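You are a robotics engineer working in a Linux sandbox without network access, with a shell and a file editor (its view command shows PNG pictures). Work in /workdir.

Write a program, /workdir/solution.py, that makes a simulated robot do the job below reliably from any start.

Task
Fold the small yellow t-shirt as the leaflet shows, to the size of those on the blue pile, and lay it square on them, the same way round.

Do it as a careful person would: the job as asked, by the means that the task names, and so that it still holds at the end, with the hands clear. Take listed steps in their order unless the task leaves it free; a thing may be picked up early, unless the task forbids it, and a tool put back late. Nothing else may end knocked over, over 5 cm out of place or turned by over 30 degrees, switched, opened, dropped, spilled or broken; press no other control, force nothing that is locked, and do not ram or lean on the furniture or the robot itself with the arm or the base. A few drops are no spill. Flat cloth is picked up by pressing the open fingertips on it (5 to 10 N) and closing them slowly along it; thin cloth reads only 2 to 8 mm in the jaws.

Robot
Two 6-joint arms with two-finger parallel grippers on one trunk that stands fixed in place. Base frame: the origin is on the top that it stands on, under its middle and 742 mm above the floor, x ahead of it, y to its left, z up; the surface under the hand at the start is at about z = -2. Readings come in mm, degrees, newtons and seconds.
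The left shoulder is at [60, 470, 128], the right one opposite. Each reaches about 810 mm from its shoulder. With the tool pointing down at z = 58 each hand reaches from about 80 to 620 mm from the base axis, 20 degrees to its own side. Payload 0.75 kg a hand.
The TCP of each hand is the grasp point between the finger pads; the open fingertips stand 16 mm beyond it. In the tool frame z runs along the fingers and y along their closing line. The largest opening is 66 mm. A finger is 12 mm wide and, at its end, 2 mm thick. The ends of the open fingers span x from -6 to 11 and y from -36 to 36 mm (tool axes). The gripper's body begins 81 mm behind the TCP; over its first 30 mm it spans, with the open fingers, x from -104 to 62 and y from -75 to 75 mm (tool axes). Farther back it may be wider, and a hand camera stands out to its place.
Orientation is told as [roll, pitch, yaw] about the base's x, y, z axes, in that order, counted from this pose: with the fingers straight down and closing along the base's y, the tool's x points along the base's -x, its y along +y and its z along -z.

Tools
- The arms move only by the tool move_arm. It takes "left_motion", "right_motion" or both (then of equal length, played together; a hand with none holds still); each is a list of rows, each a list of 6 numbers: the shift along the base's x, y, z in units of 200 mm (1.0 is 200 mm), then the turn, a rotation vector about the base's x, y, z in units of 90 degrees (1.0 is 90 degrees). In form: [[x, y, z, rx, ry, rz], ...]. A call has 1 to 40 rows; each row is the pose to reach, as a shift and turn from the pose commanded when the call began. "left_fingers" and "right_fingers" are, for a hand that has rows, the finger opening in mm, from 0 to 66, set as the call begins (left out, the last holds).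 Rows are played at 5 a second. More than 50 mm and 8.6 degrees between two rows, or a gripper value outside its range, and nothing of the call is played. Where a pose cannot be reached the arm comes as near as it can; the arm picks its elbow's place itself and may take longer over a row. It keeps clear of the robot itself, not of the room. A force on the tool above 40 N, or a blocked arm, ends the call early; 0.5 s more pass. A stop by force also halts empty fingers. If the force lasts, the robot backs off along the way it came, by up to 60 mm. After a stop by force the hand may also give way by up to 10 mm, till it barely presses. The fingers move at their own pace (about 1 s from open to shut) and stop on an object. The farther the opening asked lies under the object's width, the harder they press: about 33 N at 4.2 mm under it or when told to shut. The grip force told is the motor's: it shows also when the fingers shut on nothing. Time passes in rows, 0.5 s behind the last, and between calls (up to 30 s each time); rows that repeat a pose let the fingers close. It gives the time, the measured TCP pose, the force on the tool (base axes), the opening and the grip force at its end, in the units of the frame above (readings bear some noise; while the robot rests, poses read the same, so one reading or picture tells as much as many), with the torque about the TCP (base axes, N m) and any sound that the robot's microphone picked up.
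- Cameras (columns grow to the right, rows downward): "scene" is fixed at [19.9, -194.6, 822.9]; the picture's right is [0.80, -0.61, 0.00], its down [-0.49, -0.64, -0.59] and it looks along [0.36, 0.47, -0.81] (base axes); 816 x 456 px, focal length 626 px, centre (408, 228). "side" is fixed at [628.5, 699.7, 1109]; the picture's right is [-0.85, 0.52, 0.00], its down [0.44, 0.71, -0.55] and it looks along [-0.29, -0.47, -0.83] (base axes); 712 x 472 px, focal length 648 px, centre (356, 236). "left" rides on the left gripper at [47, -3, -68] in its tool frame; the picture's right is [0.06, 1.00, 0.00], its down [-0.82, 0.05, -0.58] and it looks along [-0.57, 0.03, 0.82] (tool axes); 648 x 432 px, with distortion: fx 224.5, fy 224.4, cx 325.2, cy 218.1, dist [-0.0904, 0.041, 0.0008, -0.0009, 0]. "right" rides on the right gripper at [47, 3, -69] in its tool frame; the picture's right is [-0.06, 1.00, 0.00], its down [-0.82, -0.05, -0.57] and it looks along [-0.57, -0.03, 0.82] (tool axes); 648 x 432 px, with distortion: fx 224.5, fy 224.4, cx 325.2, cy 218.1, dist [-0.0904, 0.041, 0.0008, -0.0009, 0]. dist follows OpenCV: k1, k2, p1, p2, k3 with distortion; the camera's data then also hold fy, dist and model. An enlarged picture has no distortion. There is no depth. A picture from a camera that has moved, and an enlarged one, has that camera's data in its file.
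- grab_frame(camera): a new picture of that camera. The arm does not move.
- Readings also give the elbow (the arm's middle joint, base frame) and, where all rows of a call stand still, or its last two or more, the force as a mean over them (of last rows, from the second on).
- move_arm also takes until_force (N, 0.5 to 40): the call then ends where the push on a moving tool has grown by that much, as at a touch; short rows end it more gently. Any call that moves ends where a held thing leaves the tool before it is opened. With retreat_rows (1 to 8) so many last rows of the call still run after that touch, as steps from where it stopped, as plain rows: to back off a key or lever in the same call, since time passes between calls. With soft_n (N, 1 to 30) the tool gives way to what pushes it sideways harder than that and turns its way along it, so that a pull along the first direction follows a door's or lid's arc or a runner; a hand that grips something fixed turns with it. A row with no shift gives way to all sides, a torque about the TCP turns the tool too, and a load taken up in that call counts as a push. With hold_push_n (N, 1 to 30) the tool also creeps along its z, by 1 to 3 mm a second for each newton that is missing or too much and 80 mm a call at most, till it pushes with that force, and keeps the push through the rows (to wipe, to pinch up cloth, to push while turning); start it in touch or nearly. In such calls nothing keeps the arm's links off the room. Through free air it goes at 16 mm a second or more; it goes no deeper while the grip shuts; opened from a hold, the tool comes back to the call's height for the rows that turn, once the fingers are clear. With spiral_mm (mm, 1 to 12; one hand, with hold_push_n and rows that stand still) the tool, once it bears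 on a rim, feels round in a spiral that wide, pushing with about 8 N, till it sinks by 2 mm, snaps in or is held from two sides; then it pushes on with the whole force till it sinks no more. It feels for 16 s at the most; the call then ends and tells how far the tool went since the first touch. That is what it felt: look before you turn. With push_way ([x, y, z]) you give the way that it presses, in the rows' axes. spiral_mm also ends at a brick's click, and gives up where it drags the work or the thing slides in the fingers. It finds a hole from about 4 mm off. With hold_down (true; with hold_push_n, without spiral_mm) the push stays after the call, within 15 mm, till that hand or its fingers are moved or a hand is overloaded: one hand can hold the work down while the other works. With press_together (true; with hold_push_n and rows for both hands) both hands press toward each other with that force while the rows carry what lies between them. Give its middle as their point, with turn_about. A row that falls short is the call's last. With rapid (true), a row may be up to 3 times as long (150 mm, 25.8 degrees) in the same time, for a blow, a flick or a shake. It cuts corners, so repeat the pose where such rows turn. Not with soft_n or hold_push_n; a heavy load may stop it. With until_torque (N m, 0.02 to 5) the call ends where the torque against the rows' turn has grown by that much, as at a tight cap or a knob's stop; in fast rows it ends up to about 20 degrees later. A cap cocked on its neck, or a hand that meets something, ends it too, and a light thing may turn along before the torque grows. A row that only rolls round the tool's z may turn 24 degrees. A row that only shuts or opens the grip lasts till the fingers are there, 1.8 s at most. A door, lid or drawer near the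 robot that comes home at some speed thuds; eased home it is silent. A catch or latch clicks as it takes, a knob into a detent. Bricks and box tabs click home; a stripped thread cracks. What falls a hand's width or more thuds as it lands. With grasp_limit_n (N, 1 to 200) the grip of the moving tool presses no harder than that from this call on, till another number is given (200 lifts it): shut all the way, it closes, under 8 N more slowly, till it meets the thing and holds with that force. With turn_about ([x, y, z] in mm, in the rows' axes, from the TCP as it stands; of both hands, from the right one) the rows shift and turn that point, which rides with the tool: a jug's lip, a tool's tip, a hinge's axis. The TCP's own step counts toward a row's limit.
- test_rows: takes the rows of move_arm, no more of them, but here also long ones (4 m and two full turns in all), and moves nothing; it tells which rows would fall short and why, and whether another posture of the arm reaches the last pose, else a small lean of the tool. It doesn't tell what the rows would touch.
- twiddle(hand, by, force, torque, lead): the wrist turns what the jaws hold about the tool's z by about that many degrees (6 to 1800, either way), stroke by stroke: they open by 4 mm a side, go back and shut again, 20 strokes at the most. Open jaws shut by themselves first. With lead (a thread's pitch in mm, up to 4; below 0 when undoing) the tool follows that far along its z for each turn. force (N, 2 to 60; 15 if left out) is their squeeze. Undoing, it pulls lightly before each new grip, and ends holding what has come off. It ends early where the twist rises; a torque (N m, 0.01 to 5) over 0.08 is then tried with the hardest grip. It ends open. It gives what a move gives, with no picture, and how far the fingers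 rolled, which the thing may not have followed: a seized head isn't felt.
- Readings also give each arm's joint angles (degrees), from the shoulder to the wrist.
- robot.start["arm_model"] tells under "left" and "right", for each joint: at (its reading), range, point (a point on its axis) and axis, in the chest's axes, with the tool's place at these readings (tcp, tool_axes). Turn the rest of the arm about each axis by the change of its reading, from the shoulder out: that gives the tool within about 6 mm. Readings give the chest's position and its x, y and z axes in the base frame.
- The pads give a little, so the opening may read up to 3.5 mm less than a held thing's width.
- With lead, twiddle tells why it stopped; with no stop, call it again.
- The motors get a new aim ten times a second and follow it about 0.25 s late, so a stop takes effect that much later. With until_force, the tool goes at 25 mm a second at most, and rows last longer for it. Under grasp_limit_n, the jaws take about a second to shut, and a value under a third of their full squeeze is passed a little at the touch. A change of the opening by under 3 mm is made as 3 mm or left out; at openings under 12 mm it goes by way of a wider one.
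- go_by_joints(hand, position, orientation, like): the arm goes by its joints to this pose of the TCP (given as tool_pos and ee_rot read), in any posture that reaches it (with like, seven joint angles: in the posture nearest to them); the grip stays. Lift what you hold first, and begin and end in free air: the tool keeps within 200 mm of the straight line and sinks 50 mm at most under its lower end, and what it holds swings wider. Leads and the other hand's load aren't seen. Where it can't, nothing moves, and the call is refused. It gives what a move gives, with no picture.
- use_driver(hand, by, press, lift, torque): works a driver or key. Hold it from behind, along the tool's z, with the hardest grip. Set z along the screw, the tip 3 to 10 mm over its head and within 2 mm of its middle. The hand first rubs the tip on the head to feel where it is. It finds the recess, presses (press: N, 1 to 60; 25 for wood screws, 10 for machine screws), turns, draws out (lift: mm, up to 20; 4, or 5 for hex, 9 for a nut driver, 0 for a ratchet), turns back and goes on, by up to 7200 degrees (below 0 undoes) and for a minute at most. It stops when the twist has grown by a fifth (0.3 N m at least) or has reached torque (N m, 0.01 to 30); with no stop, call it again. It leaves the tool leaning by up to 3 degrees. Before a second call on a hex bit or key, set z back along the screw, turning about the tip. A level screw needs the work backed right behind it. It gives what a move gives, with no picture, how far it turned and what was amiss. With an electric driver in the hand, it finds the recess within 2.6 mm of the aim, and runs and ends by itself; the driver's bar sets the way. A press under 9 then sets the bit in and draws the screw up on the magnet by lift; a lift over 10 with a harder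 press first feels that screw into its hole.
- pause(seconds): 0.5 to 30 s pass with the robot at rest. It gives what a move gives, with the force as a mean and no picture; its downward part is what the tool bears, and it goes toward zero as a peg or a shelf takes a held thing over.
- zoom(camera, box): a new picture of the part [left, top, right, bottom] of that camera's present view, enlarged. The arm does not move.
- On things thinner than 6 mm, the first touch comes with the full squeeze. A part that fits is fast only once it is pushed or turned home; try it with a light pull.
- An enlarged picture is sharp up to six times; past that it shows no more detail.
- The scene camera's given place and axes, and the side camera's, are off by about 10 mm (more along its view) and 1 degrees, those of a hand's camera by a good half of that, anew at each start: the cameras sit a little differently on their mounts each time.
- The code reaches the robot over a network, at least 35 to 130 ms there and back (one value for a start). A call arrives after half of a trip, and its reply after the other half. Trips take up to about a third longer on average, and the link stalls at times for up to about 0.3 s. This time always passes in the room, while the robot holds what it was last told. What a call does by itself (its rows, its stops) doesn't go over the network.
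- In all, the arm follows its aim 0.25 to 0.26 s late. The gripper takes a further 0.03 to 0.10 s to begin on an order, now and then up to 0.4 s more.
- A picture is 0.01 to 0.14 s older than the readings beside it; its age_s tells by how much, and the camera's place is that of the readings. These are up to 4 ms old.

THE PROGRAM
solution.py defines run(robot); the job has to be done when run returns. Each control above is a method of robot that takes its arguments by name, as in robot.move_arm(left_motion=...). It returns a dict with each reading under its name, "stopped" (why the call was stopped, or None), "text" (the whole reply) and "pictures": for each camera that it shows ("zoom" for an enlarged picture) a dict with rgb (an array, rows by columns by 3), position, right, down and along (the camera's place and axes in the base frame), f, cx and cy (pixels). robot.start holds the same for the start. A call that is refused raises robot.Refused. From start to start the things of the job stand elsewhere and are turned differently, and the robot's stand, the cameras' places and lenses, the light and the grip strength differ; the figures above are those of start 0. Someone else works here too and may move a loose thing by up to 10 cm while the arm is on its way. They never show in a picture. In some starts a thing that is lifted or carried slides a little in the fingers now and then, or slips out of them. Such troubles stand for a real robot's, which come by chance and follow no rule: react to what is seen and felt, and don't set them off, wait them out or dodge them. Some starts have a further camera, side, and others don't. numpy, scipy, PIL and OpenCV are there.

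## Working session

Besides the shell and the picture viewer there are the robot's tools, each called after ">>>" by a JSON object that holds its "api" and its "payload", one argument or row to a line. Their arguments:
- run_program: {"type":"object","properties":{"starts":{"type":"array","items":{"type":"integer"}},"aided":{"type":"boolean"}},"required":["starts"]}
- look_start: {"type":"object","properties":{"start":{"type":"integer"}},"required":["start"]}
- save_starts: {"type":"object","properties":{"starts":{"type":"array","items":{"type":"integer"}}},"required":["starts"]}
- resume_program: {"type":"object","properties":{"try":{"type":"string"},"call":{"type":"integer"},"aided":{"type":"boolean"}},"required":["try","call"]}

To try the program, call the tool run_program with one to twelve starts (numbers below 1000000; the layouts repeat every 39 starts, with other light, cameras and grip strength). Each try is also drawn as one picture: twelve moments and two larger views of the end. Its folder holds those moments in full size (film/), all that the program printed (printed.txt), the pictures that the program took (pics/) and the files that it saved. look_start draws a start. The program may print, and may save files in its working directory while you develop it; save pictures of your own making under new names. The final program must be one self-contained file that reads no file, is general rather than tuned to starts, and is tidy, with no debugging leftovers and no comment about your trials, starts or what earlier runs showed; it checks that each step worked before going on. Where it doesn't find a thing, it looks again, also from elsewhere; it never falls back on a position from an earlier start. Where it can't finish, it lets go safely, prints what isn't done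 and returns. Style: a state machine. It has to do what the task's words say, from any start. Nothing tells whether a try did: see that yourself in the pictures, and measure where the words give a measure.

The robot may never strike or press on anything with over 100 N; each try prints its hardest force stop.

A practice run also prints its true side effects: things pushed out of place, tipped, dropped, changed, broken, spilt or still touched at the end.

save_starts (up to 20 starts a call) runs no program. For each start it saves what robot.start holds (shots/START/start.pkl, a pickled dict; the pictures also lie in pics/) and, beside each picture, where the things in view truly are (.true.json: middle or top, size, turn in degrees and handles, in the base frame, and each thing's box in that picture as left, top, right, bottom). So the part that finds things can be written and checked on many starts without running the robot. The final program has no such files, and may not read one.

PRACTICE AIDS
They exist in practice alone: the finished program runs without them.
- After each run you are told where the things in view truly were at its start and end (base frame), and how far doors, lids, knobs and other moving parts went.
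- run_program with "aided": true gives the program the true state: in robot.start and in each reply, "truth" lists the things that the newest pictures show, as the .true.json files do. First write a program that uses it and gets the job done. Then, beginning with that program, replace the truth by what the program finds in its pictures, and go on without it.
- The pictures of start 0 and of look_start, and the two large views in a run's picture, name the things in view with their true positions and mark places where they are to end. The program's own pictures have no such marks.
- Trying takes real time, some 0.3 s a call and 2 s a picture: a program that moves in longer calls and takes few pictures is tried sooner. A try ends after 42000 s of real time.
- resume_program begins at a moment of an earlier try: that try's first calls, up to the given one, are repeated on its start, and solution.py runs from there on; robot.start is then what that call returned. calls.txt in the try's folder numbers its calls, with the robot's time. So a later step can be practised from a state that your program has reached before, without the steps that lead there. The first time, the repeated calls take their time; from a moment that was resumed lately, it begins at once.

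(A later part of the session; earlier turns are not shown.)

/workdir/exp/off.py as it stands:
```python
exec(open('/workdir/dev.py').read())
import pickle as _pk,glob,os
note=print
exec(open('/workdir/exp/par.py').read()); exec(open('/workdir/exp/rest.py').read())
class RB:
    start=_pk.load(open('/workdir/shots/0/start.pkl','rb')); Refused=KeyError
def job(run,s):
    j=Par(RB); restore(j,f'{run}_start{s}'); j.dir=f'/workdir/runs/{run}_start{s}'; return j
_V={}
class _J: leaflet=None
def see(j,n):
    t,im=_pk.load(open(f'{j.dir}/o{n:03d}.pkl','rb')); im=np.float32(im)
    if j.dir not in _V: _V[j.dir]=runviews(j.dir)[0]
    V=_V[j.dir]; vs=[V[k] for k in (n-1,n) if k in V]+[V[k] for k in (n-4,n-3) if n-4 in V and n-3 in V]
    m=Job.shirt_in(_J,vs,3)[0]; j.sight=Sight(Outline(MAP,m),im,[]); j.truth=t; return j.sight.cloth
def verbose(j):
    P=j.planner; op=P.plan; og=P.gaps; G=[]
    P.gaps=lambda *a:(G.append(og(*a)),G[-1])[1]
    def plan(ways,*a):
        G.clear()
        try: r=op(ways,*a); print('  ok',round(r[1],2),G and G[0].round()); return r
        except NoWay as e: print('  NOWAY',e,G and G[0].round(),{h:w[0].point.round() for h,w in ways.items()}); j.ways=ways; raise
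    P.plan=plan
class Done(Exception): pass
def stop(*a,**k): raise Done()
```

```bash
cd /workdir && sed -n 330,620p src/80_job.py
```

```text
        inset = min((14, 26, 38), key=lambda inset: self.crowded(tip + inset * inward) + 3 * inset)
        return Grasp(tip + inset * inward, bearing(inward))

    def crowded(self, point, wanted=22):
        room = min(ROOM.sample(np.minimum(self.room.tall, self.room.low), point),
                   *(norm(point - SHOULDER[hand][:2]) - 150 for hand in HANDS))
        return min(200.0, 5 * max(0.0, wanted - room))

    def sleeve_tips(self):
        """The outermost corners of the sleeves, by the hand on whose side they lie."""
        cloth, hem = self.sight.cloth, self.hem
        sides = {hand: SIDE[hand] * np.sign(hem.across[1]) for hand in HANDS}
        return {hand: self.corner(cloth.farthest(side * hem.across + 0.4 * hem.along, hem.place((300, side * 200)), 130))
                for hand, side in sides.items()}

    def far_pairs(self):
        """Pairs of sharp corners so far apart that they are ends of the shirt, other than those last held."""
        pairs, least = [], 375 if self.last_lay else 410
        corners = [(self.corner(tip), share) for tip, share in self.sight.cloth.tips()]
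        for (a, share_a), (b, share_b) in itertools.permutations(corners, 2):
            span, leftness = norm(a.point - b.point), unit(a.point - b.point)[1]
            again = sum(min(norm(a.point - held), norm(b.point - held)) < 70 for held in self.last_held) == 2
            if span > least and not again and leftness > -0.2:
                cost = 400 * (share_a + share_b) + self.crowded(a.point) + self.crowded(b.point) - span - 20 * leftness
                pairs.append((cost, {"left": a, "right": b}))
        return [pair for _, pair in sorted(pairs, key=lambda found: found[0])]

    def rope_stops(self, hand, start, ridge, place):
        """Lifts the shirt clear from the start and draws it out along the table."""
        side = place.left * SIDE[hand]
        reach = place.frame.place((0, -270 * side)) - SHOULDER[hand][:2]
        too_far = max(0.0, norm(reach) - 615)
        top = at_height(SHOULDER[hand][:2] + reach - too_far * unit(reach), 535)
        end = at_height(min((place.frame.place((0, v * side)) for v in np.linspace(too_far + 265, 200, 12)),
                            key=lambda point: self.crowded(point, 50) // 50), 40)
        self.last_held, self.last_lay, self.tail = [], None, top[:2]
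        return [Stop(point, ridge, 0.02) for point in [*between(start, top, 7), top, *between(top, end, 9)]]

    def hang_from(self, grasps, straight_up=70):
        """Hangs the shirt from the first of these corners in reach and lays it down lengthwise, away from the pile."""
        first = "left" if self.pile.frame.origin[1] < 0 else "right"

        def plan(option):
            grasp, hand, place = option
            down = self.on_cloth(hand, grasp, 0.5)
            rising = between(down.point, down.point + straight_up * UP, straight_up // 70)
            stops = [down, *(Stop(point, grasp.ridge, 0.5) for point in rising),
                     *self.rope_stops(hand, rising[-1], grasp.ridge, place)]
            return self.hands.plan_anew({hand: stops}, 36)[0]

        paths = first_possible(plan, itertools.product(grasps, (first, OTHER[first]), self.places["rope"][:3]))
        self.hands.go(self.pinch(paths, 36), step=70)
        self.hands.let_go(paths)
        return self.assess

    def string_out(self):
        """Takes the corner that sticks out most, or that hung lowest, so that an end of the shirt comes out."""
        cloth = self.sight.cloth
        tips = sorted(cloth.tips(), key=lambda tip: self.crowded(self.corner(tip[0]).point) + (
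            -norm(tip[0] - cloth.core()) if self.tail is None else 300 * tip[1] + norm(tip[0] - self.tail)))
        return self.hang_from([self.corner(tip) for tip, _ in tips[max(0, self.failures - 2):] + tips])

    def turn_over(self):
        """Takes the sleeve next to the pile over to the other side, which turns the shirt face down."""
        return self.hang_from([self.sleeve_tips()["left" if self.pile.frame.origin[1] > 0 else "right"]])

    def lay_stops(self, place, ridges, gap, lay):
        """Lowers the hanging shirt so that it trails behind the hands and ends flat at the place."""
        flat = max(24, lay.hang - lay.trail + 20)
        track = [*np.linspace((lay.trail + 50, lay.hang + 50), (38, flat), 10), (8, 9)]
        pairs = [abreast(place.frame.place((u, 0)), leftward(place.left * place.frame.across), gap,
                         self.planner.table + z, ridges, 0.1 if z > 150 else 1.0, lay.lean * place.frame.along * (z < 150))
                 for u, z in track]
        for hand, stop in itertools.chain(*(pair.items() for pair in pairs)):
            stop.point[2] = max(stop.point[2], self.ground(hand, stop.point, 25) + 9)
        return pairs

    def plan_lift(self, grasps, place, gap, lay, lean=(0.0, 0.0)):
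        """Plans the whole of picking up two corners, drawing them apart and laying the shirt at the place."""
        line = grasps["left"].point - grasps["right"].point
        start = np.r_[grasps["right"].point + line / 2, leftward(line), min(gap, norm(line)), 70]
        end = np.r_[place.frame.place((lay.trail + 20, 0)), leftward(place.left * place.frame.across), gap, lay.hang + 50]
        ridges = {hand: grasps[hand].ridge - start[2] for hand in HANDS}
        shares = np.linspace(0, 1, 7)[:, None] ** [1.6, 1.6, 1.3, 1, 0.8]
        stops = [{hand: self.on_cloth(hand, grasps[hand], 1.0, lean) for hand in HANDS}]
        stops += [abreast(x[:2], *x[2:], ridges, 0.1) for x in start + shares * (end - start)]
        stops += self.lay_stops(place, ridges, lay.gap, lay)
        paths = self.hands.plan_anew(by_hand(stops), lay.opening)[0]
        return {hand: path[:9] for hand, path in paths.items()}, ridges, place

    def lay_down(self, place, ridges, gap, lay):
        stops = self.lay_stops(place, ridges, gap, lay)
        self.hands.go(self.hands.plan_on(by_hand(stops)), step=60)
        self.hands.settle({hand: stop.point for hand, stop in stops[-1].items()})
        self.last_held = [self.hands.tips(hand)[:2] for hand in HANDS]
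        self.last_lay, self.tail = lay, place.frame.place((lay.trail + 100, 0))
        self.hands.let_go(HANDS)
        return self.assess

    def spread_by_ends(self):
        return self.spread(self.far_pairs()[:4])

    def spread_by_sleeves(self):
        return self.spread([self.sleeve_tips()])

    def spread(self, pairs):
        """Hangs the shirt between the first of these pairs of corners in reach and lays it down broadside."""
        def plan(option):
            grasps, place = option
            return self.plan_lift(grasps, place, min(norm(grasps["left"].point - grasps["right"].point) - 15, 420), SPREAD)

        try:
            paths, ridges, place = first_possible(plan, itertools.product(pairs, self.places["spread"][:8]))
        except NoWay:
            return self.string_out
        paths = self.pinch(paths, SPREAD.opening)
        self.hands.go({hand: [*path[:-1], 0.85 * path[-2] + 0.15 * path[-1]] for hand, path in paths.items()}, step=70)
        self.hands.draw_apart({hand: path[-1] for hand, path in paths.items()})
        return self.lay_down(place, ridges, min(self.hands.gap() + 2, SPREAD.gap), SPREAD)

    def lay_by_hem(self):
        """Hangs the shirt from the hem's corners and lays it flat, the same side up."""
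        cloth, hem, grasps = self.sight.cloth, self.hem, {}
        for hand in HANDS:
            side = SIDE[hand] * np.sign(hem.across[1])
            outward = unit(side * hem.across - hem.along)
            corner = cloth.farthest(outward, hem.place((0, side * HALF_HEM)), 45)
            grasps[hand] = Grasp(corner - 11 * outward, hem.angle + side * np.pi / 4)
        try:
            paths, ridges, place = first_possible(
                lambda place: self.plan_lift(grasps, place, FLAT.gap - 20, FLAT, 0.4 * hem.along), self.places["flat"][:5])
        except NoWay:
            return self.spread_by_sleeves
        paths = self.pinch(paths, FLAT.opening)
        gap = min(self.hands.gap() + 12, FLAT.gap)
        self.hands.go({hand: path[:-1] for hand, path in paths.items()}, step=70)
        return self.lay_down(place, ridges, gap, FLAT)

    # ------------------------------------------------------------ folding

    def arc(self, hand, start, end, fold, ridge):
        """Stops that take a pinched edge over from start to end."""
        half, level = (end - start) / 2, self.hands.level[hand]
        return [Stop(at_height(start + half * (1 - np.cos(angle)),
                               level + fold.height * angle / np.pi + (35 + fold.rise * norm(half)) * np.sin(angle)),
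                     ridge, 1.0, False, (0.6 * np.cos(angle) - 0.3) * unit(half)) for angle in between(0, np.pi, 8)]

    def share_out(self, points, way, opening):
        """Joint paths for the easiest way to share out these points among the hands."""
        plans = []
        for hands in itertools.permutations(HANDS, len(points)):
            try:
                paths, cost = self.hands.plan_anew({hand: way(hand, point) for hand, point in zip(hands, points)}, opening)
            except NoWay:
                continue
            plans.append((cost, {hand: paths[hand] for hand in hands}))
        if not plans:
            raise NoWay("the hands cannot get at the shirt where it lies")
        return min(plans, key=lambda plan: plan[0])[1]

    def plan_fold(self, moves, way, fold):
        ridge = bearing(normal(way))
        paths = self.share_out(moves, lambda hand, move: [
            self.on_cloth(hand, Grasp(move.start, ridge), move.strict),
            *self.arc(hand, move.start, move.end, fold, ridge)], fold.opening)
        return paths, dict(zip(paths, moves))

    def fold_over(self, options, way, fold):
        """Folds the cloth that way by the first of these sets of moves that is in reach.

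        A sleeve comes farther with an outstretched arm and with a thick pinch, so the hand then stops sooner.
        One that is pinched askew does not turn over: it is laid in doubled, and simply let go.
        """
        hands = self.hands
        paths, moves = first_possible(lambda moves: self.plan_fold(moves, way, fold), options)
        self.pinch(paths, fold.opening)
        arcs, askew = {}, [hand for hand in moves if moves[hand].sleeve and abs(heading(hands.ridge(hand)) @ way) > 0.64]
        for hand, move in moves.items():
            miss = hands.tips(hand)[:2] - move.start
            reach, thickness = norm(move.start - SHOULDER[hand][:2]), min(self.arms.opening(hand), 5)
            sooner = 60 if hand in askew else move.sleeve * (0.13 * (reach - 450) + 9 * (thickness - 3))
            arcs[hand] = self.arc(hand, move.start + miss, move.end + miss - (2 * (miss @ way) + sooner) * way,
                                  fold._replace(height=fold.height + 8 * (hand in askew)), hands.ridge(hand))
        hands.go(hands.plan_on(arcs), step=35)
        hands.settle({hand: stops[-1].point for hand, stops in arcs.items()})
        hands.let_uncurl([hand for hand in paths if hand not in askew], fold.release, way)
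        if askew:
            hands.let_go(askew)

    def draw(self, now, goal, low, high):
        """Draws what lies between these corners of a frame to the goal, pressed at two places of its leading edge."""
        middle = (low + high) / 2
        way = unit(now.local(goal.place(middle)) - middle)
        rim = along_polyline([low, (high[0], low[1]), high, (low[0], high[1]), low], 4)
        ahead, aside = (rim - middle) @ way, (rim - middle) @ normal(way)
        frames = [Frame(x[:2], x[2]) for x in np.linspace(
            [*now.place(middle), now.angle], [*goal.place(middle), now.angle + wrap(goal.angle - now.angle)], 4)]

        track = np.stack([frame.place(rim - middle) for frame in frames], 1)
        ahead -= 8 * (short_of(35, self.room.low, track) + short_of(30, self.room.tall, track))

        def plan(back):
            spots = [rim[np.argmax(ahead - 4 * abs(aside - side * max(64, 0.76 * aside.max())))] - middle - back * way
                     for side in (1, -1)]
            return self.share_out(spots, lambda hand, spot: [
                self.on_cloth(hand, Grasp(frame.place(spot + k * np.sign(spot @ normal(way)) * normal(way)),
                                          frame.angle + bearing(way)), 0.2) for k, frame in enumerate(frames)], 36)

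        self.hands.drag(first_possible(plan, (0, 35)), 36)

    def make_way(self, need, worth=0.7):
        """Draws the shirt to where the next step has more room, if there is such a place."""
        goal = self.room.better(self.hem, need, worth)
        if goal is None:
            return False
        try:
            self.draw(self.hem, goal, need.body.min(0) + (25, 28), need.body.max(0) - (50, 28))
        except NoWay:
            return False
        self.hem = goal
        return True

    def pile_side(self):
        return np.sign(self.hem.local(self.pile.frame.origin)[1])

    def cuff(self, side):
        """Where to pinch the sleeve's end, clear of the things around it."""
        cloth = self.sight.cloth
        u, v = self.hem.local(cloth.rim).T
        room = ROOM.sample(np.minimum(self.room.tall, self.room.low + 10), cloth.rim)
        return cloth.inside(cloth.rim[np.argmax(side * v - 0.2 * abs(u - 335)
                                                - 1.5 * np.maximum(0, 22 - room))], 10)

    def neck(self, frame):
        """How far to the side of this frame, which lies at the hem, the neck is; None if its notch does not show."""
        aside, likeness = find_neck(self.sight.cloth, frame)
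        return aside if likeness > 0.72 and self.overhang() < 25 else None

    def overhang(self):
        """How far the collar reaches beyond the table's edge."""
        return self.far_edge.local(self.hem.place((SHIRT_LENGTH, 0)))[0]

    def middle_line(self):
        """Where across the hem's frame the strip is to have its middle, near the hem and at the sleeves."""
        if not self.folded:
            return 0.0, self.neck(self.hem) or 0.0
        side = self.folded[0]
        u, v = self.hem.local(self.sight.cloth.rim).T
        return [side * np.clip((side * v)[abs(u - at) < 15].max(initial=0) - self.pile.width / 2 + less, -25, 25)
                for at, less in ((50, 6), (335, 3))]

    def fold_side(self):
        """Folds one side in by the hem's corner and the cuff, beginning with the side next to the pile."""
        self.undone = "the sides are not folded in"
        cloth, hem = self.sight.cloth, self.hem
        side = -self.folded[0] if self.folded else self.pile_side()
        low, high = self.middle_line()

        def over(point, middle, upward, share):
            u, v = hem.local(point)
            return point, hem.place((u + upward, middle + side * share * self.pile.width - (v - middle) / 2))

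        corner = Move(*over(cloth.inside(hem.place((28, side * HALF_HEM)), 8), low, -4, 0.79), strict=20)
        cuffs = [Move(*over(point, high, 10, 0.63), sleeve=True)
                 for point in np.linspace(self.cuff(side), hem.place((335, side * 150)), 4)]
        self.fold_over([[cuff, corner] for cuff in cuffs], -side * hem.across, SIDE_FOLD)
        self.folded.append(side)
        return self.check_side

    def find_folded(self):
        """Finds the shirt's frame anew from its creases and its straight edges."""
        cloth = self.look(7)
        rim = [along_polyline([(0, -60), (0, 60)], 12)]
        for side in (1, -1):
            v, end = (self.pile.width / 2, 380) if side in self.folded else (HALF_HEM + 3, 220)
            rim.append(along_polyline([(20, side * v), (end, side * v)], 12))
        self.hem, depths = cloth.fit(self.hem, np.concatenate(rim), 1.0)
        if np.median(abs(depths)) > 8:
            raise Trouble("the side did not fold straight")
        return cloth

    def check_side(self):
        cloth = self.find_folded()
        u, v = self.hem.local(cloth.rim).T
        if (self.folded[-1] * v).max() > self.pile.width / 2 + 22 and self.steps[-4:].count(self.tuck_in) < 2:
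            return self.tuck_in
        if len(self.folded) == 2 and abs(self.neck(self.hem) or 0) > 17:
            return self.assess
        if self.make_way(NEED_OF_HEM if len(self.folded) == 2 else need_of_side(-self.folded[0], True)):
            self.find_folded()
        return self.fold_hem if len(self.folded) == 2 else self.fold_side
```

```bash
cd /workdir && sed -n 620,835p src/80_job.py
```

```text
        return self.fold_hem if len(self.folded) == 2 else self.fold_side

    def tuck_in(self):
        """Lays in what still sticks out on the side just folded."""
        cloth, side = self.sight.cloth, self.folded[-1]
        point = cloth.inside(cloth.rim[np.argmax(side * self.hem.local(cloth.rim)[:, 1])], 8)
        u = self.hem.local(point)[0]
        end = self.hem.place((325, -35 * side) if u > 270 else (u, 35 * side))
        self.fold_over([[Move(point, end)]], -side * self.hem.across, SIDE_FOLD)
        return self.check_side

    def fold_hem(self):
        """Takes the hem up to the collar, so far that the packet gets the pile's length.

        The shirt slips toward the lifted hem, unless its collar hangs over the table's edge.
        """
        self.undone = "the hem is not folded up"
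        cloth, hem, moves = self.sight.cloth, self.hem, []
        u, v = hem.local(cloth.rim).T
        at_hem, at_collar = np.r_[v[u < 25], 0], np.r_[v[abs(u - 360) < 10], 0]
        half, slip = np.clip(np.ptp(at_hem) / 2 - 16, 58, 68), 16 * (self.overhang() < 0)
        far = np.clip(u.max(), 424, 436) + 374 - slip - 2 * self.pile.length
        for side in (1, -1):
            start = cloth.inside(hem.place((0, (at_hem.min() + at_hem.max()) / 2 + side * half)), 9)
            end = far - hem.local(start)[0], (at_collar.min() + at_collar.max()) / 2 + side * (half + 4)
            moves.append(Move(start, hem.place(end)))
        self.fold_over([moves], hem.along, HEM_FOLD)
        self.make_way(NEED_OF_PACKET)
        return self.check_packet

    def check_packet(self):
        """On the table the packet is a little longer and narrower than it will be on the pile."""
        self.undone = "the shirt is not folded to the pile's size"
        self.look_at_pile()
        self.packet = fit_block(self.look(10), self.hem.angle)
        return self.carry_to_pile if self.off_size(12, -4) < 14 + self.rounds / 6 else self.assess

    def off_size(self, longer=4, wider=5):
        """How far the packet is from being square and this much larger than the pile's top."""
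        packet, pile = self.packet, self.pile
        return max(abs(packet.length - longer - pile.length), abs(packet.width - wider - pile.width), 1.6 * packet.bulge)

    # ------------------------------------------------------------ laying it on the pile

    def carry_stops(self, packet, held):
        """Stops that hang the packet up by these two places of its frame and lay it on the pile the other side up."""
        pile, top, frame = self.pile.frame, self.pile_top, packet.frame
        left = np.sign(frame.across[1])
        first, last = leftward(left * frame.across), leftward(-left * pile.across)
        (hang, off), (uneven, gap) = np.mean(held, 0), held[0] - held[1]
        gap, ridges, high, stops = max(122, abs(gap) - 3), dict.fromkeys(HANDS, 0.0), top + hang + 35, []
        for share in (0.15, 0.45, 0.75, 1):
            stops.append(abreast(frame.place((hang - 0.7 * hang * share ** 1.5, off)), first, gap, high * share,
                                 ridges, 2.0, (0.8 * share - 0.6) * frame.along))
        touch, lie = np.array([-21, 7 * np.sign(pile.local((0, 0))[1]) - off]), np.array([hang, -off])
        begin, end = frame.place((0.3 * hang, off)), pile.place(touch)
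        for x in between([*begin, first], [*end, last], 5):
            clear_of_mast = np.sqrt(max(0, 1 - (x[1] / 210) ** 2)) * 150
            stops.append(abreast(np.array([max(x[0], clear_of_mast or x[0]), x[1]]), x[2], gap, high, ridges, 2.0,
                                 -0.5 * pile.along))
        for share in np.linspace(0, 1, 8):
            z = top + hang - 5 - (hang - 43) * share ** 1.25
            stops.append(abreast(pile.place(touch + share * (lie - touch)), last, gap, z, ridges, 3.0, -0.6 * pile.along))
        for pair, lying in zip(stops, np.r_[np.zeros(9), np.linspace(0, 1, 8)]):
            for hand, stop in pair.items():
                sag = self.hands.level[hand] - self.planner.table + give(hand, stop.point) / 2 - 4
                stop.point[:] += SIDE[hand] * uneven / 2 * at_height(lying * pile.along, 1 - lying) + sag * UP
        return by_hand(stops)

    def carry_to_pile(self):
        """Hangs the packet from all layers of its collar end, which keeps its folds shut, and lays it on the pile."""
        self.undone = "the shirt is not on the pile"
        hands, packet, frame = self.hands, self.packet, self.packet.frame
        past_hem = max(55, 2 * packet.length - 395)
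        opening = min(past_hem, OPEN)
        u, v = frame.local(self.sight.cloth.rim).T

        def plan(across):
            held = np.array([(u[abs(v - place) < 8].max(initial=packet.length - 35) + 6 - past_hem, place)
                             for place in np.sign(frame.across[1]) * np.array(across)])
            grips = {hand: Stop(at_height(frame.place(place + (opening / 2, 0)), hands.level[hand] + 4),
                                frame.angle + np.pi / 2, 3.0, True, slope=-0.15 * frame.along)
                     for hand, place in zip(HANDS, held)}
            ways = self.carry_stops(packet, held)
            return hands.plan_anew({hand: [grips[hand]._replace(yaw=way[0].yaw), *way] for hand, way in ways.items()},
                                   opening)[0]

        paths = first_possible(plan, [(64, -64), (69, -69), (40, -70), (70, -40)])
        paths = hands.pinch(paths, opening, dict.fromkeys(HANDS, -frame.along))
        ways = self.carry_stops(packet, frame.local([
            hands.tips(hand) + opening / 2 * hands.jaws_toward(hand, -frame.along) for hand in HANDS]))
        for begin, end, step in ((0, 10, 45), (10, 17, 30)):
            hands.go({hand: [shifted(hand, q, stop.point - forward(hand, q)[0])
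                             for q, stop in zip(path[begin:end], ways[hand][begin:])]
                      for hand, path in paths.items()}, step=step)
            hands.settle({hand: way[end - 1].point for hand, way in ways.items()}, 3)
        hands.let_uncurl(HANDS, OPEN, self.pile.frame.along)
        return self.check_pile

    def check_pile(self):
        """Measures the shirt on the pile and chooses what is still to be put right."""
        view, z = self.view_of_pile(), self.pile_top + 20
        self.sight = Sight(Outline(MAP, convex(self.shirt_in([view], z)[0])), mosaic([view], MAP, z), [view])
        self.set_pile(pile_under(view, self.pile, self.pile_top))
        self.undone = "the shirt is not folded neatly"
        pile, packet = with_rim(self.pile), fit_block(self.sight.cloth, self.pile.frame.angle)
        self.packet, since = packet, self.steps_since(self.carry_to_pile)
        if not self.print_shows() or self.off_size() > 35:
            return self.take_off
        if self.uncurl not in since:
            return self.uncurl
        if self.off_size() > 15 or abs(find_collar(self.sight.image, packet)) > 18:
            return self.take_off
        self.undone = "the shirt does not lie square on the pile"
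        off = pile.frame.local(corners_of(packet)) - pile.frame.local(corners_of(pile))
        short, aside = off[:2].mean(0)
        tolerance, tries = (14, 1) if short < -3 else (10, 2)
        if abs(off).max() > tolerance and max(short, abs(aside)) > 4 and since.count(self.square_up) < tries:
            return self.square_up
        if abs(off).max() > 16:
            return self.take_off
        self.undone = None
        return self.finish

    def on_packet(self, local, slope):
        """A stop for pressing on the shirt on the pile with the jaws lengthwise."""
        frame = self.packet.frame
        return Stop(at_height(frame.place(local), self.pile_top + 12), frame.angle + np.pi / 2, 3.0, True,
                    slope=slope * frame.along)

    def uncurl(self):
        """Holds the chest down with one finger of each hand and strokes the collar end flat with the other."""
        hands, along = self.hands, self.packet.frame.along
        paths = first_possible(
            lambda across: self.share_out(across, lambda hand, v: [self.on_packet((self.packet.length - 58, v), 0.17)], 40),
            [(60, -60), (0,), (45,), (-45,)])
        hands.press({hand: path[0] for hand, path in paths.items()}, 12)
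        hands.keep_one_finger(paths, OPEN, along)
        self.arms.play({hand: [shifted(hand, self.arms.joints(hand), at_height(on * along, rise))
                               for on, rise in ((0, 15), (10, 35), (15, 70))] for hand in paths})
        return self.check_pile

    def square_up(self):
        """Takes the shirt by its folded end, or over the pile if that end hangs down, and draws it to the pile's end."""
        hands, frame, pile = self.hands, self.packet.frame, with_rim(self.pile)
        short = pile.frame.local(frame.origin)[0]
        inset = 24 - short if short < -3 else 12
        paths = first_possible(
            lambda across: self.share_out([across], lambda hand, v: [self.on_packet((inset, v), 0.0)], 36),
            (0, 30, -30, 55, -55))
        hands.press({hand: path[0] for hand, path in paths.items()}, 36)
        hands.keep_one_finger(paths, 0, frame.along)
        shift = pile.frame.place((min((pile.length - self.packet.length) / 2, short), 0)) - frame.origin
        goals = {hand: hands.tips(hand) + at_height(shift, 14.0) for hand in paths}
        hands.nudge({hand: (give(hand, goal) + 16) * UP for hand, goal in goals.items()})
        hands.settle(goals, 4)
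        hands.let_uncurl(paths, 40, -frame.along)
        return self.check_pile

    def take_off(self):
        """Lifts the shirt straight up off the pile by a corner of its collar end, to fold it anew."""
        if self.steps.count(self.carry_to_pile) >= MOST_LAYINGS or self.rounds > MOST_ROUNDS - 14:
            return self.finish
        tips = sorted(corners_of(self.packet)[2:], key=lambda tip: abs(tip[1]))
        return self.hang_from([Grasp(self.sight.cloth.inside(tip, 30), self.packet.frame.angle) for tip in tips], 330)

    # ------------------------------------------------------------ ending

    def put_down(self):
        """Lets the shirt hang from one hand, lays it on the free part of the table and gets the hands clear."""
        hands = self.hands
        holders = sorted((hand for hand in hands.holding if self.arms.opening(hand) >= 0.5),
                         key=lambda hand: SIDE[hand] * self.pile.frame.origin[1])[:1]
        hands.holding = set(holders)
        hands.let_go([hand for hand in HANDS if hand not in holders])
        for hand in holders:
            hands.travel({OTHER[hand]: [parked(OTHER[hand])]})
            hands.go(first_possible(lambda place: hands.plan_on(
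                {hand: self.rope_stops(hand, hands.tips(hand) + 30 * UP, 0.0, place)}), self.places["rope"][:4]), step=70)
            hands.let_go([hand])

    def recover(self, state, trouble):
        """Lets go safely after a step has failed, and names the state that takes a new look."""
        print("%s: %s" % (state.__name__, str(trouble)[:80]))
        try:
            self.put_down()
        except (Trouble, self.robot.Refused):
            self.hands.holding = set()
            with contextlib.suppress(self.robot.Refused):
                self.arms.play({hand: [shifted(hand, self.arms.joints(hand), 40 * UP)] for hand in HANDS}, 30)
        if state == self.finish:
            return self.finish if self.steps.count(state) < 3 else None
        if not self.places:
            return self.look_around if self.failures < 3 else None
        if self.failures > MOST_FAILURES:
            return self.finish
        if state in (self.make_room, self.check_packet, self.check_pile) and self.failures < 2:
            return state
        return self.check_pile if state in (self.uncurl, self.square_up) else self.assess

    def finish(self):
        """Puts the leaflet back where it stood and takes the hands clear."""
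        if self.leaflet_home:
            self.look_at_leaflet()
            self.slide_leaflet(self.leaflet_home)
            if norm(self.leaflet.origin - self.leaflet_home.origin) > 25:
                raise Trouble("the leaflet is not back in its place")
            self.leaflet_home = None
        self.hands.travel({hand: [parked(hand)] for hand in HANDS}, OPEN)


def run(robot):
    Job(robot).run()
```

```bash
cd /workdir && ls runs | tail -30; cat st2.sh; cat exp/devjob.py | head -150; cat exp/devtail.py; cat exp/e14.py; cat exp/par.py; cat mk.sh
```

```text
023_start1422
023_start1426
023_start1428
023_start1430
023_start1435
023_start1438
024_start1443
024_start1444
024_start1445
024_start1448
024_start1451
024_start1452
024_start1455
024_start1459
024_start1463
024_start1467
024_start1474
024_start1477
025_start1484
025_start1485
025_start1486
025_start1489
025_start1492
025_start1493
025_start1495
025_start1499
025_start1504
025_start1512
025_start1516
025_start1520
#!/bin/bash
# st2.sh RUN: one compact story per try
for d in runs/$1_*; do echo "== ${d:14} $(( ${d:14} % 39 ))"; grep -E "^(BLOCK|ROUND|TROUBLE)" $d/notes.txt | sed -E 's/\[ *-?[0-9]+ +-?[0-9]+ +-?[0-9]+\] //g' | awk '/^ROUND/{printf "%dk/%s>%s ", $4/1000,$6,$NF; r=1; next} {if(r)print ""; r=0; print "   " substr($0,1,130)} END{if(r)print ""}' | sed 's/spread_by_//g;s/lay_by_//g;s/string_out/rope/g;s/BLOCK //'; done

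class DevLog(Dev):
    def show(s,im):
        n=s.robot.n; cv2.imwrite(f'o{n:03d}.png',np.uint8(np.clip(im[::-1,::-1,::-1]*210,0,255))[30:470,40:-60]); keep(f'o{n:03d}',(s.robot.shirt(),np.float16(im)))
    def look(s,*a):
        c=Dev.look(s,*a); s.show(s.sight.image); return c
    def choose_places(s):
        Dev.choose_places(s); note('places',{k:(v[0].frame.origin,round(v[0].frame.angle/DEG),round(v[0].cost,1)) for k,v in s.places.items()},'level',s.hands.level,'pile',s.pile.frame.place((s.pile.length/2,0)),round(s.pile.frame.angle/DEG),np.array([*s.pile[1:],s.pile_top]),'leaflet',s.leaflet and (s.leaflet.origin,round(s.leaflet.angle/DEG)))
        keep('cal',(s.arms.errors,s.hands.white,s.hands.fingers,None))
    def assess(s):
        n=Dev.assess(s); h,l=find_hem(s.sight.cloth); note('ROUND',s.rounds,'area',int(s.sight.cloth.area),'like',round(l,2),'len',h and h.local(s.sight.cloth.rim).max(0),'print',h and s.print_shows(),'->',n.__name__); return n
    def recover(s,state,t):
        note('TROUBLE',state.__name__,t,_tb.format_exc().split('\n')[3:-2:2] if isinstance(t,NoWay) else ''); return Dev.recover(s,state,t)
def run(robot): DevLog(robot).run()

# ======== development only
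import pickle as _pk, time as _tm, os as _os, sys as _sys, traceback as _tb
np.set_printoptions(precision=1,suppress=True,linewidth=220)
START=int(_os.getcwd().split('start')[-1].split('_')[0]) if 'start' in _os.getcwd() else 0
_LOG=[]
def note(*a):
    with open('notes.txt','a') as f: print(*a,file=f)
def keep(name,obj): _pk.dump(obj,open(name+'.pkl','wb'))
class Proxy:
    def __init__(s,r): s.r=r; s.start=r.start; s.Refused=r.Refused; s.t0=_tm.time(); s.truth=r.start.get('truth',[]); s.n=0
    def __getattr__(s,name):
        def call(**kw):
            o=getattr(s.r,name)(**kw); s.n+=1
            pics=o.get('pictures') or {}
            for c,p in pics.items(): cv2.imwrite(f'c{s.n:03d}_{c}.png',np.ascontiguousarray(p['rgb'][...,::-1]),[cv2.IMWRITE_PNG_COMPRESSION,1])
            _LOG.append((name,kw,{**o,'pictures':{c:{k:v for k,v in p.items() if k!='rgb'} for c,p in pics.items()}}))
            if o.get('truth'): s.truth=o['truth']
            if name=='move_arm':
                hs=[h for h in HANDS if h+'_motion' in kw]
                note(f"#{s.n} {o['time']:.1f}s/{_tm.time()-s.t0:.0f} rows {len(kw[hs[0]+'_motion'])}",*[f"{h[0]}:{read_pose(o,h)[0].round().astype(int)} F{np.array(o[h+'_ft_force'])} w{o[h+'_gripper_width']}/{o[h+'_finger_force']:.0f}" for h in hs],(o['stopped'] or '')[:70])
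                for l in o['text'].split('\n'):
                    if not any(k in l for k in('left_','right_','chest','time:','joints allow','stopped in')): note('   !!',l)
            elif pics: note(f'#{s.n} pic',*pics)
            return o
        return call
    def shirt(s):
        for t in s.truth:
            if 'yellow' in t['name']:
                note('  truth own',np.int_(t['own_corners']).tolist(),'neck',t['neck'],'open',t['lies_open'],'top',t['top_z'],{k:v for k,v in t.items() if k not in('own_corners','neck','lies_open','top_z','name','centre','corners','box')}); return t
_run=run
def run(robot):
    p=Proxy(robot)
    try: _run(p)
    except Exception: note(_tb.format_exc()); print(_tb.format_exc()[-90:])
    finally: keep('log',_LOG)
class Dev(Par):
    CAP=600
    def assess(s):
        if s.arms.reply['time']>s.CAP: s.look(); return s.finish
        return Par.assess(s)
    def check_pile(s):
        n=Par.check_pile(s); t=s.arms.reply['time']
        if n in(s.finish,s.take_off): return s.take_off if t<s.CAP-110 else s.finish
        return n


class Par(Job):
    STEREO=False
    def snap(s):
        note('  tools',*[(np.int_(100*s.arms.pose(h)[1][:,2]),np.int_(100*s.arms.pose(h)[1][:,1])) for h in HANDS]); note('  on pile',[np.int_([*s.pile.frame.local(s.hands.tips(h)),s.hands.tips(h)[2]-s.pile_top]) for h in HANDS])
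    def blk(s,name,b,ref=None,*more):
        note('BLOCK',name,np.int_(b.frame.origin if ref is None else ref.local(b.frame.origin)),round(wrap(b.frame.angle-(ref.angle if ref else 0))/DEG,1),np.int_(b[1:]),*more)
    def profile(s,name,frame,us):
        u,v=frame.local(s.sight.cloth.rim).T
        note('NOTE',name,*[np.int_([f(v[abs(u-x)<6],initial=0) for x in us]) for f in (np.max,np.min)],np.int_([u.min(),u.max()]),'neck',s.neck(frame))
    def find_folded(s):
        try: return Job.find_folded(s)
        finally: s.profile('side %s'%np.int_(s.folded),s.hem,(10,60,130,200,270,330,380))
    def make_way(s,*a):
        f=s.hem; r=Job.make_way(s,*a); g=s.hem
        if r: note('NOTE slide',np.int_(f.origin),round(f.angle/DEG),'to',np.int_(g.origin),round(g.angle/DEG))
        return r
    def check_packet(s):
        n=Job.check_packet(s); s.blk('packet',s.packet,None,n.__name__); return n
    def look_at_pile(s):
        Job.look_at_pile(s); note('NOTE pile',*s.blue(),np.int_(s.pile[1:]))
    def blue(s):
        return np.int_([*middle_of(s.pile),s.pile.frame.angle/DEG]),*[np.int_([*t['centre'][:2],t['yaw']+90]) for t in sorted(getattr(s.robot,'truth',[]),key=lambda t:-t['centre'][2]) if 'blue' in t['name']]
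    def check_pile(s):
        try: n=Job.check_pile(s)
        finally: s.show(s.sight.image)
        s.blk('laid',s.packet,s.pile.frame,'collar',find_collar(s.sight.image,s.packet),*s.blue(),[round(t['top_z']-s.pile_top) for t in s.robot.truth if 'yellow' in t['name']],n.__name__)
        if s.STEREO and n in(s.finish,s.take_off): s.stereo()
        return n
    def stereo(s):
        m=at_height(middle_of(s.pile),s.pile_top+20); h='left' if m[1]>0 else 'right'; k=0
        g=s.sight.views[0].hand
        with contextlib.suppress(Trouble):
            for d in (at_height(-45*s.pile.frame.along,-110.),at_height(90*s.pile.frame.along,0.)):
                q=shifted(g,s.arms.joints(g),d)
                if s.planner.clearance(g,body(g,q,OPEN))>12: s.hands.go({g:[q]}); s.hands.view(g); note('  stereo near')
        for hand,lean,to,yaw in [(OTHER[h],55,0,180)]:
            az=azimuth(hand,m); A=tool_axes(az+yaw*DEG,lean*DEG,az+to*DEG)
            for A in (A,A@spin(2,np.pi)):
                q=inverse(hand,m-A@([47,0,-84]+270*np.array([-0.14,0,0.99])),A)
                if joint_room(q)>0.03 and s.planner.clearance(hand,body(hand,q,OPEN))>15:
                    with contextlib.suppress(Trouble):
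                        s.hands.travel({hand:[q],OTHER[hand]:[parked(OTHER[hand])]},OPEN); s.hands.view(hand); note('  stereo',hand,lean); break
#!/bin/sh
cat src/[0-9]*.py exp/par.py exp/rest.py exp/$1.py exp/devjob.py exp/devtail.py > solution.py
```

```bash
cd /workdir && ./st2.sh 025 2>&1 | cut -c1-900; sed -n 470,495p runs/025_start1489/notes.txt | cut -c1-330
```

```text
== 1484 2
28k/0.0>rope 48k/0.0>ends 88k/0.37>ends 104k/0.93>hem 137k/0.94>fold_side 
   packet [207 -39] -7.0 [223 176   2   3] carry_to_pile
   TROUBLE carry_to_pile stopped in row 5 (right hand): the held thing left the tool; the commanded pose is now the measured one 
21k/0.0>rope 30k/0.62>rope 46k/0.06>rope 55k/0.0>ends 40k/0.0>ends 70k/0.75>hem 135k/0.91>turn_over 59k/0.64>ends 92k/0.52>ends 104k/0.94>hem 137k/0.93>fold_side 
   packet [202 -21] -6.8 [222 187  12  16] assess
39k/0.43>finish 
== 1485 3
30k/0.0>rope 72k/0.0>ends 105k/0.95>hem 136k/0.94>fold_side 
   packet [319 154] 177.4 [237 179  16   7] assess
41k/0.9>rope 49k/0.0>ends 60k/0.65>hem 58k/0.71>ends 74k/0.53>ends 68k/0.69>hem 126k/0.78>turn_over 57k/0.31>rope 49k/0.0>ends 90k/0.77>turn_over 58k/0.0>ends 92k/0.47>ends 83k/0.01>ends 59k/0.65>finish 
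== 1486 4
29k/0.0>rope 54k/0.0>ends 98k/0.53>ends 105k/0.9>hem 135k/0.41>ends 85k/0.41>rope 51k/0.0>ends 61k/0.68>hem 80k/0.61>ends 114k/0.93>hem 136k/0.95>fold_side 
   packet [320 126] 167.7 [229 171   5   4] carry_to_pile
   laid [ 2 -3] 2.3 [207 181   2   3] collar 12 [43] uncurl
   laid [ 2 -4] 1.9 [211 179   2   4] collar 6 [39] finish
== 1489 7
29k/0.0>rope 65k/0.78>ends 93k/0.59>ends 107k/0.97>hem 141k/0.99>fold_side 
   TROUBLE fold_side the fingers feel nothing under them 
108k/0.97>ends 88k/0.76>hem 133k/0.97>fold_side 
   packet [322 165] 176.9 [248 169   4  11] assess
40k/0.92>rope 53k/0.0>ends 90k/0.76>turn_over 40k/0.7>rope 52k/0.59>rope 50k/0.0>ends 91k/0.62>ends 109k/0.96>finish 
== 1492 10
31k/0.0>rope 60k/0.0>ends 99k/0.51>ends 111k/0.98>hem 140k/0.97>fold_side 
   packet [326 105] 168.0 [229 185   2   5] carry_to_pile
   laid [3 0] -1.8 [209 194   2   4] collar 4 [49] uncurl
   laid [2 0] -2.5 [213 194   2   5] collar 2 [45] square_up
   laid [3 0] -2.6 [212 192   3   3] collar 14 [45] square_up
   laid [3 0] -2.6 [209 189   3   5] collar 14 [47] finish
52k/0.0>rope 58k/0.0>ends 101k/0.43>ends 108k/0.98>hem 142k/0.98>turn_over 52k/0.11>rope 52k/0.37>rope 59k/0.26>rope 54k/0.0>ends 101k/0.43>ends 107k/0.99>finish 
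== 1493 11
29k/0.0>rope 63k/0.0>ends 108k/0.99>hem 138k/0.97>fold_side 
   packet [338 -25] -172.8 [227 175   2   4] carry_to_pile
   laid [  0 -11] 3.1 [213 184   2   2] collar 22 [51] uncurl
   laid [  0 -10] 2.2 [215 183   2   2] collar 20 [44] take_off
47k/0.0>rope 62k/0.0>ends 92k/0.06>ends 104k/0.99>hem 139k/0.98>turn_over 58k/0.0>ends 97k/0.36>ends 105k/0.96>hem 130k/0.95>fold_side 65k/0.0>ends 
== 1495 13
29k/0.0>rope 57k/0.47>ends 108k/0.95>hem 138k/0.95>fold_side 
   packet [333  26] -178.6 [232 180   2   3] carry_to_pile
   laid [3 1] -0.6 [214 182   1   1] collar -2 [48] uncurl
   laid [2 0] -1.3 [216 183   1   3] collar -4 [40] finish
46k/0.54>rope 50k/0.47>rope 44k/0.0>ends 106k/0.99>hem 134k/0.97>assess 135k/0.96>fold_side 
   packet [323  37] -171.0 [230 188   3   6] carry_to_pile
   laid [3 7] -2.7 [212 189   2   2] collar 6 [40] uncurl
   laid [1 7] -3.0 [213 190   2   4] collar 6 [40] square_up
   laid [2 0] -0.1 [212 186   1   3] collar 4 [39] finish
== 1499 17
28k/0.0>rope 56k/0.0>ends 109k/0.97>hem 136k/0.95>fold_side 
   packet [212 -32] -13.0 [234 169   2   4] carry_to_pile
   laid [ 28 -21] 8.8 [202 176   3   3] collar -2 [73] uncurl
   laid [ 29 -19] 8.7 [215 176   2   2] collar -12 [44] square_up
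   laid [ 2 -1] 0.3 [215 177   2   4] collar -10 [47] finish
45k/0.0>rope 43k/0.0>ends 61k/0.72>hem 136k/0.99>turn_over 64k/0.38>ends 97k/0.44>ends 107k/0.97>hem 135k/0.95>fold_side 
   packet [215 -35] -6.9 [234 176   3   4] carry_to_pile
   laid [ 3 -5] 0.4 [219 185   3   4] collar 2 [51] uncurl
   laid [ 1 -3] -1.4 [219 184   1   5] collar 8 [51] square_up
   laid [ 0 -2] -2.0 [220 181   2   7] collar 6 [45] finish
== 1504 22
30k/0.0>rope 65k/0.0>ends 106k/0.55>ends 106k/0.96>hem 140k/0.94>fold_side 
   packet [326  22] -176.8 [233 176   2   2] carry_to_pile
   laid [ 1 -7] 2.2 [218 185   3   4] collar -6 [48] uncurl
   laid [ 1 -5] 1.3 [219 185   3   3] collar -10 [46] finish
42k/0.7>rope 46k/0.0>ends 98k/0.95>hem 145k/0.95>turn_over 73k/0.61>ends 113k/0.96>hem 140k/0.99>fold_side 80k/0.0>ends 74k/0.48>ends 55k/0.63>hem 131k/0.94>finish 
== 1512 30
30k/0.0>rope 60k/0.0>ends 97k/0.98>hem 
   TROUBLE hem the left hand did not get there 
56k/0.0>ends 93k/0.44>ends 107k/0.98>hem 
   TROUBLE hem the left hand did not get there 
57k/0.0>rope 56k/0.0>ends 91k/0.24>ends 104k/0.99>hem 138k/0.97>turn_over 50k/0.0>rope 54k/0.0>ends 101k/0.53>ends 80k/0.19>ends 53k/0.0>rope 60k/0.0>ends 95k/0.5>ends 108k/0.99>hem 135k/0.98>turn_over 53k/0.07>rope 62k/0.0>finish 
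== 1516 34
28k/0.0>rope 48k/0.0>ends 104k/0.97>hem 134k/0.91>fold_side 
   packet [204 -59] -13.7 [210 174   2   4] assess
34k/0.0>rope 44k/0.0>ends 67k/0.2>ends 74k/0.83>hem 88k/0.9>hem 123k/0.95>hem 120k/0.85>sleeves 95k/0.88>hem 133k/0.94>fold_side 
   packet [ 206 -103] -1.3 [216 187   5   7] carry_to_pile
   laid [ 0 -7] 3.0 [210 198   3   8] collar -2 [48] uncurl
   laid [-3 -4] 0.8 [213 198   1  11] collar -2 [45] take_off
== 1520 38
29k/0.0>rope 55k/0.0>ends 91k/0.42>ends 107k/0.97>hem 136k/0.95>fold_side 
   TROUBLE fold_hem stopped in row 9 (right hand): the arm was blocked (upper arm on something outside); the commanded pose is now th
37k/0.97>rope 50k/0.0>ends 54k/0.62>hem 118k/0.92>turn_over 52k/0.0>ends 89k/0.44>ends 104k/0.99>hem 137k/0.99>fold_side 
   packet [321 124] -180.0 [220 172   3   9] carry_to_pile
   laid [ 0 -8] 2.8 [211 181   0   1] collar 16 [44] uncurl
   laid [ 0 -6] 1.9 [211 181   1   1] collar 12 [41] finish
#400 559.8s/7373 rows 1 l:[334 439  55] F[-0.6 -0.2  1.7] w30.2/0 
#401 561.0s/7378 rows 3 l:[330 440 108] F[ 0.3  0.1 -1.5] w30.2/0 
#402 562.8s/7379 rows 6 l:[231 235 369] F[-1.   2.4 -3. ] w66.1/0 r:[ 230 -163  362] F[-1.7 -2.9 -3.9] w65.8/0 
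#403 pic left
#404 pic right
#405 564.3s/7382 rows 3 l:[313 450 369] F[3.4 0.4 2.3] w66.1/0 r:[ 323 -379  362] F[ 2.  -0.3  2.8] w65.8/0 
#406 pic left
#407 pic right
  truth own [[212, 173, 3], [241, 64, -6], [380, 95, 5], [303, 492, 1]] neck [259.0, 294.0, -6.0] open 0.39 top 51.0 {}
ROUND 14 area 50413 like 0.0 len [213.7 150.8] print False -> spread_by_ends
#408 568.4s/7388 rows 9 l:[300 475  38] F[-0.8 -0.5  1.7] w36.0/0 r:[260  47  35] F[0.6 0.8 1. ] w35.7/0 
#409 569.8s/7407 rows 4 l:[302 478  -1] F[1.  0.2 1.5] w36.0/0 r:[256  54  -5] F[1.6 1.8 6.4] w35.7/0 
#410 570.6s/7424 rows 1 l:[302 478  -3] F[-0.7 -0.3  1.5] w36.0/0 
#411 571.4s/7440 rows 1 l:[302 478  -4] F[0.8 0.2 2.2] w36.0/0 
#412 572.2s/7458 rows 1 l:[302 478  -6] F[ 0.4 -0.1  1.8] w36.0/0 r:[256  55  -5] F[0.  1.  8.8] w35.7/0 
#413 573.0s/7476 rows 1 l:[302 478  -7] F[-2.2  0.3 10.8] w36.2/1 
#414 574.1s/7504 rows 1 l:[294 471  -7] F[-11.4  -7.1  22.9] w3.5/20 r:[257  55  -5] F[1.5 0.7 5.8] w10.1/2 stopped in row 1 (left hand): the force on the tool passed its limit a
   !! stops so far: 1, the hardest at 50 N
#415 574.9s/7524 rows 1 l:[294 471  -7] F[-2.2 -2.4  7.8] w3.2/20 r:[257  56  -5] F[0.5 2.7 5.9] w4.6/20 
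   !! stops so far: 1, the hardest at 50 N
#416 578.0s/7591 rows 12 l:[512 264 355] F[-4.2  1.8 -3.6] w3.2/20 r:[ 408 -133  358] F[2.9 4.  4.5] w4.3/20 
   !! stops so far: 1, the hardest at 50 N
#417 580.0s/7634 rows 3 l:[546 277 344] F[ 3.6 -1.8  2.6] w3.2/20 r:[ 425 -164  356] F[-1.3 -0.2 -1.9] w4.3/20 
   !! stops so far: 1, the hardest at 50 N
#418 583.3s/7703 rows 11 l:[207 357  10] F[-0.2 -1.   0.8] w3.2/20 r:[ 80 -76  53] F[ 0.2 -2.4 -0.4] w4.1/20 
   !! stops so far: 1, the hardest at 50 N
```

```bash
cd /workdir && grep -n "TROUBLE" runs/025_start1489/notes.txt | head -2; n=$(grep -n "TROUBLE" runs/025_start1489/notes.txt | head -1 | cut -d: -f1); sed -n $((n-60)),$((n-20))p runs/025_start1489/notes.txt | cut -c1-420; cat /tmp/q.py; grep -h "would meet" runs/02[0-5]*/notes.txt | wc -l
```

```text
220:TROUBLE fold_side the fingers feel nothing under them 
#146 pic right
#147 197.1s/1970 rows 3 l:[309 463 368] F[2.6 0.2 2.4] w66.1/0 r:[ 323 -380  363] F[2.4 0.8 3.3] w65.5/0 
#148 pic left
#149 pic right
#150 199.2s/1974 rows 5 l:[166 251 368] F[-0.6  1.9 -4. ] w66.1/0 r:[ 171 -162  361] F[-0.4 -3.2 -3.4] w65.5/0 
#151 pic left
#152 pic right
  truth own [[421, 338, 7], [449, 160, 9], [87, 139, 8], [126, 298, -6]] neck [28.0, 124.0, -6.0] open 0.73 top 39.0 {}
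NOTE side [1] [91 86 87 88 87 87 92] [-154 -155 -156 -160 -208 -191 -164] [ -5 434] neck -2.0
#153 204.4s/1984 rows 14 l:[397 126  38] F[-0.2 -0.7  1.7] w36.0/0 r:[125  84  33] F[0.7 1.  0.7] w35.7/0 
#154 205.9s/2020 rows 4 l:[404 125  -2] F[-0.1 -0.3  8.1] w36.0/0 r:[125  86   0] F[ 0.7 -0.7 11.8] w35.7/0 
#155 208.3s/2103 rows 9 l:[428 114  -1] F[-5.6  3.4  3.5] w36.2/0 r:[168  -1   0] F[0.6 5.1 5.2] w35.4/0 
#156 209.3s/2130 rows 2 l:[428 118  40] F[-0.1  0.9 -2.5] w36.0/0 r:[168  -9  55] F[-0.4 -0.6 -1.7] w35.7/0 
NOTE slide [446 191] -171 to [452 186] -156
#157 211.7s/2133 rows 9 l:[236 226 363] F[ 2.2 -2.   2.1] w66.1/0 r:[ 230 -151  360] F[-0.7 -0.1 -2.3] w65.5/0 
#158 pic left
#159 pic right
#160 213.2s/2136 rows 3 l:[310 460 367] F[3.3 0.1 2.6] w66.1/0 r:[ 322 -382  372] F[3.5 0.2 2.7] w65.5/0 
#161 pic left
#162 pic right
#163 215.2s/2140 rows 5 l:[167 253 368] F[-1.3  1.8 -3.5] w66.1/0 r:[ 172 -165  370] F[-1.2 -3.7 -3.4] w65.5/0 
#164 pic left
#165 pic right
  truth own [[391, 320, 7], [460, 155, 9], [125, 53, 9], [95, 279, -6]] neck [66.0, 23.0, -6.0] open 0.74 top 27.0 {}
NOTE side [1] [94 86 84 88 88 85 87] [-152 -152 -158 -156 -234 -201 -143] [ -4 430] neck -18.0
#166 219.4s/2147 rows 8 l:[360 310  38] F[-0.1  0.7  1.6] w31.9/0 r:[ 87 244  38] F[0.3 1.6 2.1] w31.6/0 
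#167 220.8s/2164 rows 4 l:[365 308  -2] F[ 0.7 -0.7  2. ] w31.9/0 r:[ 86 251   6] F[-0.2 -5.8  3.1] w31.6/0 
   !! right hand out of reach, approached as far as the arm can: row 4 (row 4: the arm would meet the robot's body; short by 14.0 mm and 0.0 degrees)
#168 221.6s/2180 rows 1 l:[365 308  -5] F[-0.3  0.2  2.9] w31.9/0 r:[ 86 251   6] F[ 0.7 -6.2  3.3] w31.6/0 
   !! right hand out of reach, approached as far as the arm can: row 1 (row 1: the arm would meet the robot's body; short by 5.0 mm and 0.0 degrees)
#169 222.3s/2200 rows 1 l:[366 307  -5] F[-0.6  0.   8. ] w31.9/0 r:[ 86 251   6] F[ 0.4 -6.6  2.5] w31.6/0 
   !! right hand out of reach, approached as far as the arm can: row 1 (row 1: the arm would meet the robot's body; short by 5.0 mm and 0.0 degrees)
#170 223.1s/2217 rows 1 r:[ 86 251   6] F[ 1.2 -4.2  2.6] w31.6/0 
   !! right hand out of reach, approached as far as the arm can: row 1 (row 1: the arm would meet the robot's body; short by 5.0 mm and 0.0 degrees)
#171 223.9s/2236 rows 1 r:[ 86 251   6] F[-0.2 -5.5  2.5] w31.6/0 
   !! right hand out of reach, approached as far as the arm can: row 1 (row 1: the arm would meet the robot's body; short by 6.0 mm and 0.0 degrees)
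#172 224.7s/2256 rows 1 r:[ 86 251   6] F[ 0.6 -5.1  2.9] w31.6/0 
   !! right hand out of reach, approached as far as the arm can: row 1 (row 1: the arm would meet the robot's body; short by 6.0 mm and 0.0 degrees)
#173 225.5s/2276 rows 1 r:[ 86 251   6] F[ 0.2 -4.6  1.7] w31.6/0 
   !! right hand out of reach, approached as far as the arm can: row 1 (row 1: the arm would meet the robot's body; short by 6.0 mm and 0.0 degrees)
#174 226.3s/2292 rows 1 r:[ 86 251   6] F[-0.5 -5.1  2.5] w31.6/0 
exec(open('/workdir/exp/off.py').read())
np.set_printoptions(precision=0,suppress=True,linewidth=200)
d=f'runs/{sys.argv[1]}'; L=pickle.load(open(d+'/log.pkl','rb')); h=sys.argv[2]
for n in map(int,sys.argv[3:]):
    nm,kw,o=L[n-1]; prev=[x[2] for x in L[:n-1] if x[0]=='move_arm'][-1]
    p0=np.array(prev[h+'_tool_pos']); A0=read_pose(prev,h)[1]
    print(n,{k:v for k,v in kw.items() if 'motion' not in k},'start',np.array(prev[h+'_joint angles']))
    for r in np.array(kw[h+'_motion']):
        A=turn(r[3:]*np.pi/2)@A0; p=p0+200*r[:3]+16*A[:,2]; q=inverse(h,p,A); print('  ',p,q/DEG,'elbow',links(h,q)[0])
    print('end',np.array(o[h+'_joint angles']),o[h+'_elbow']); print(o['text'][:600])
105
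```

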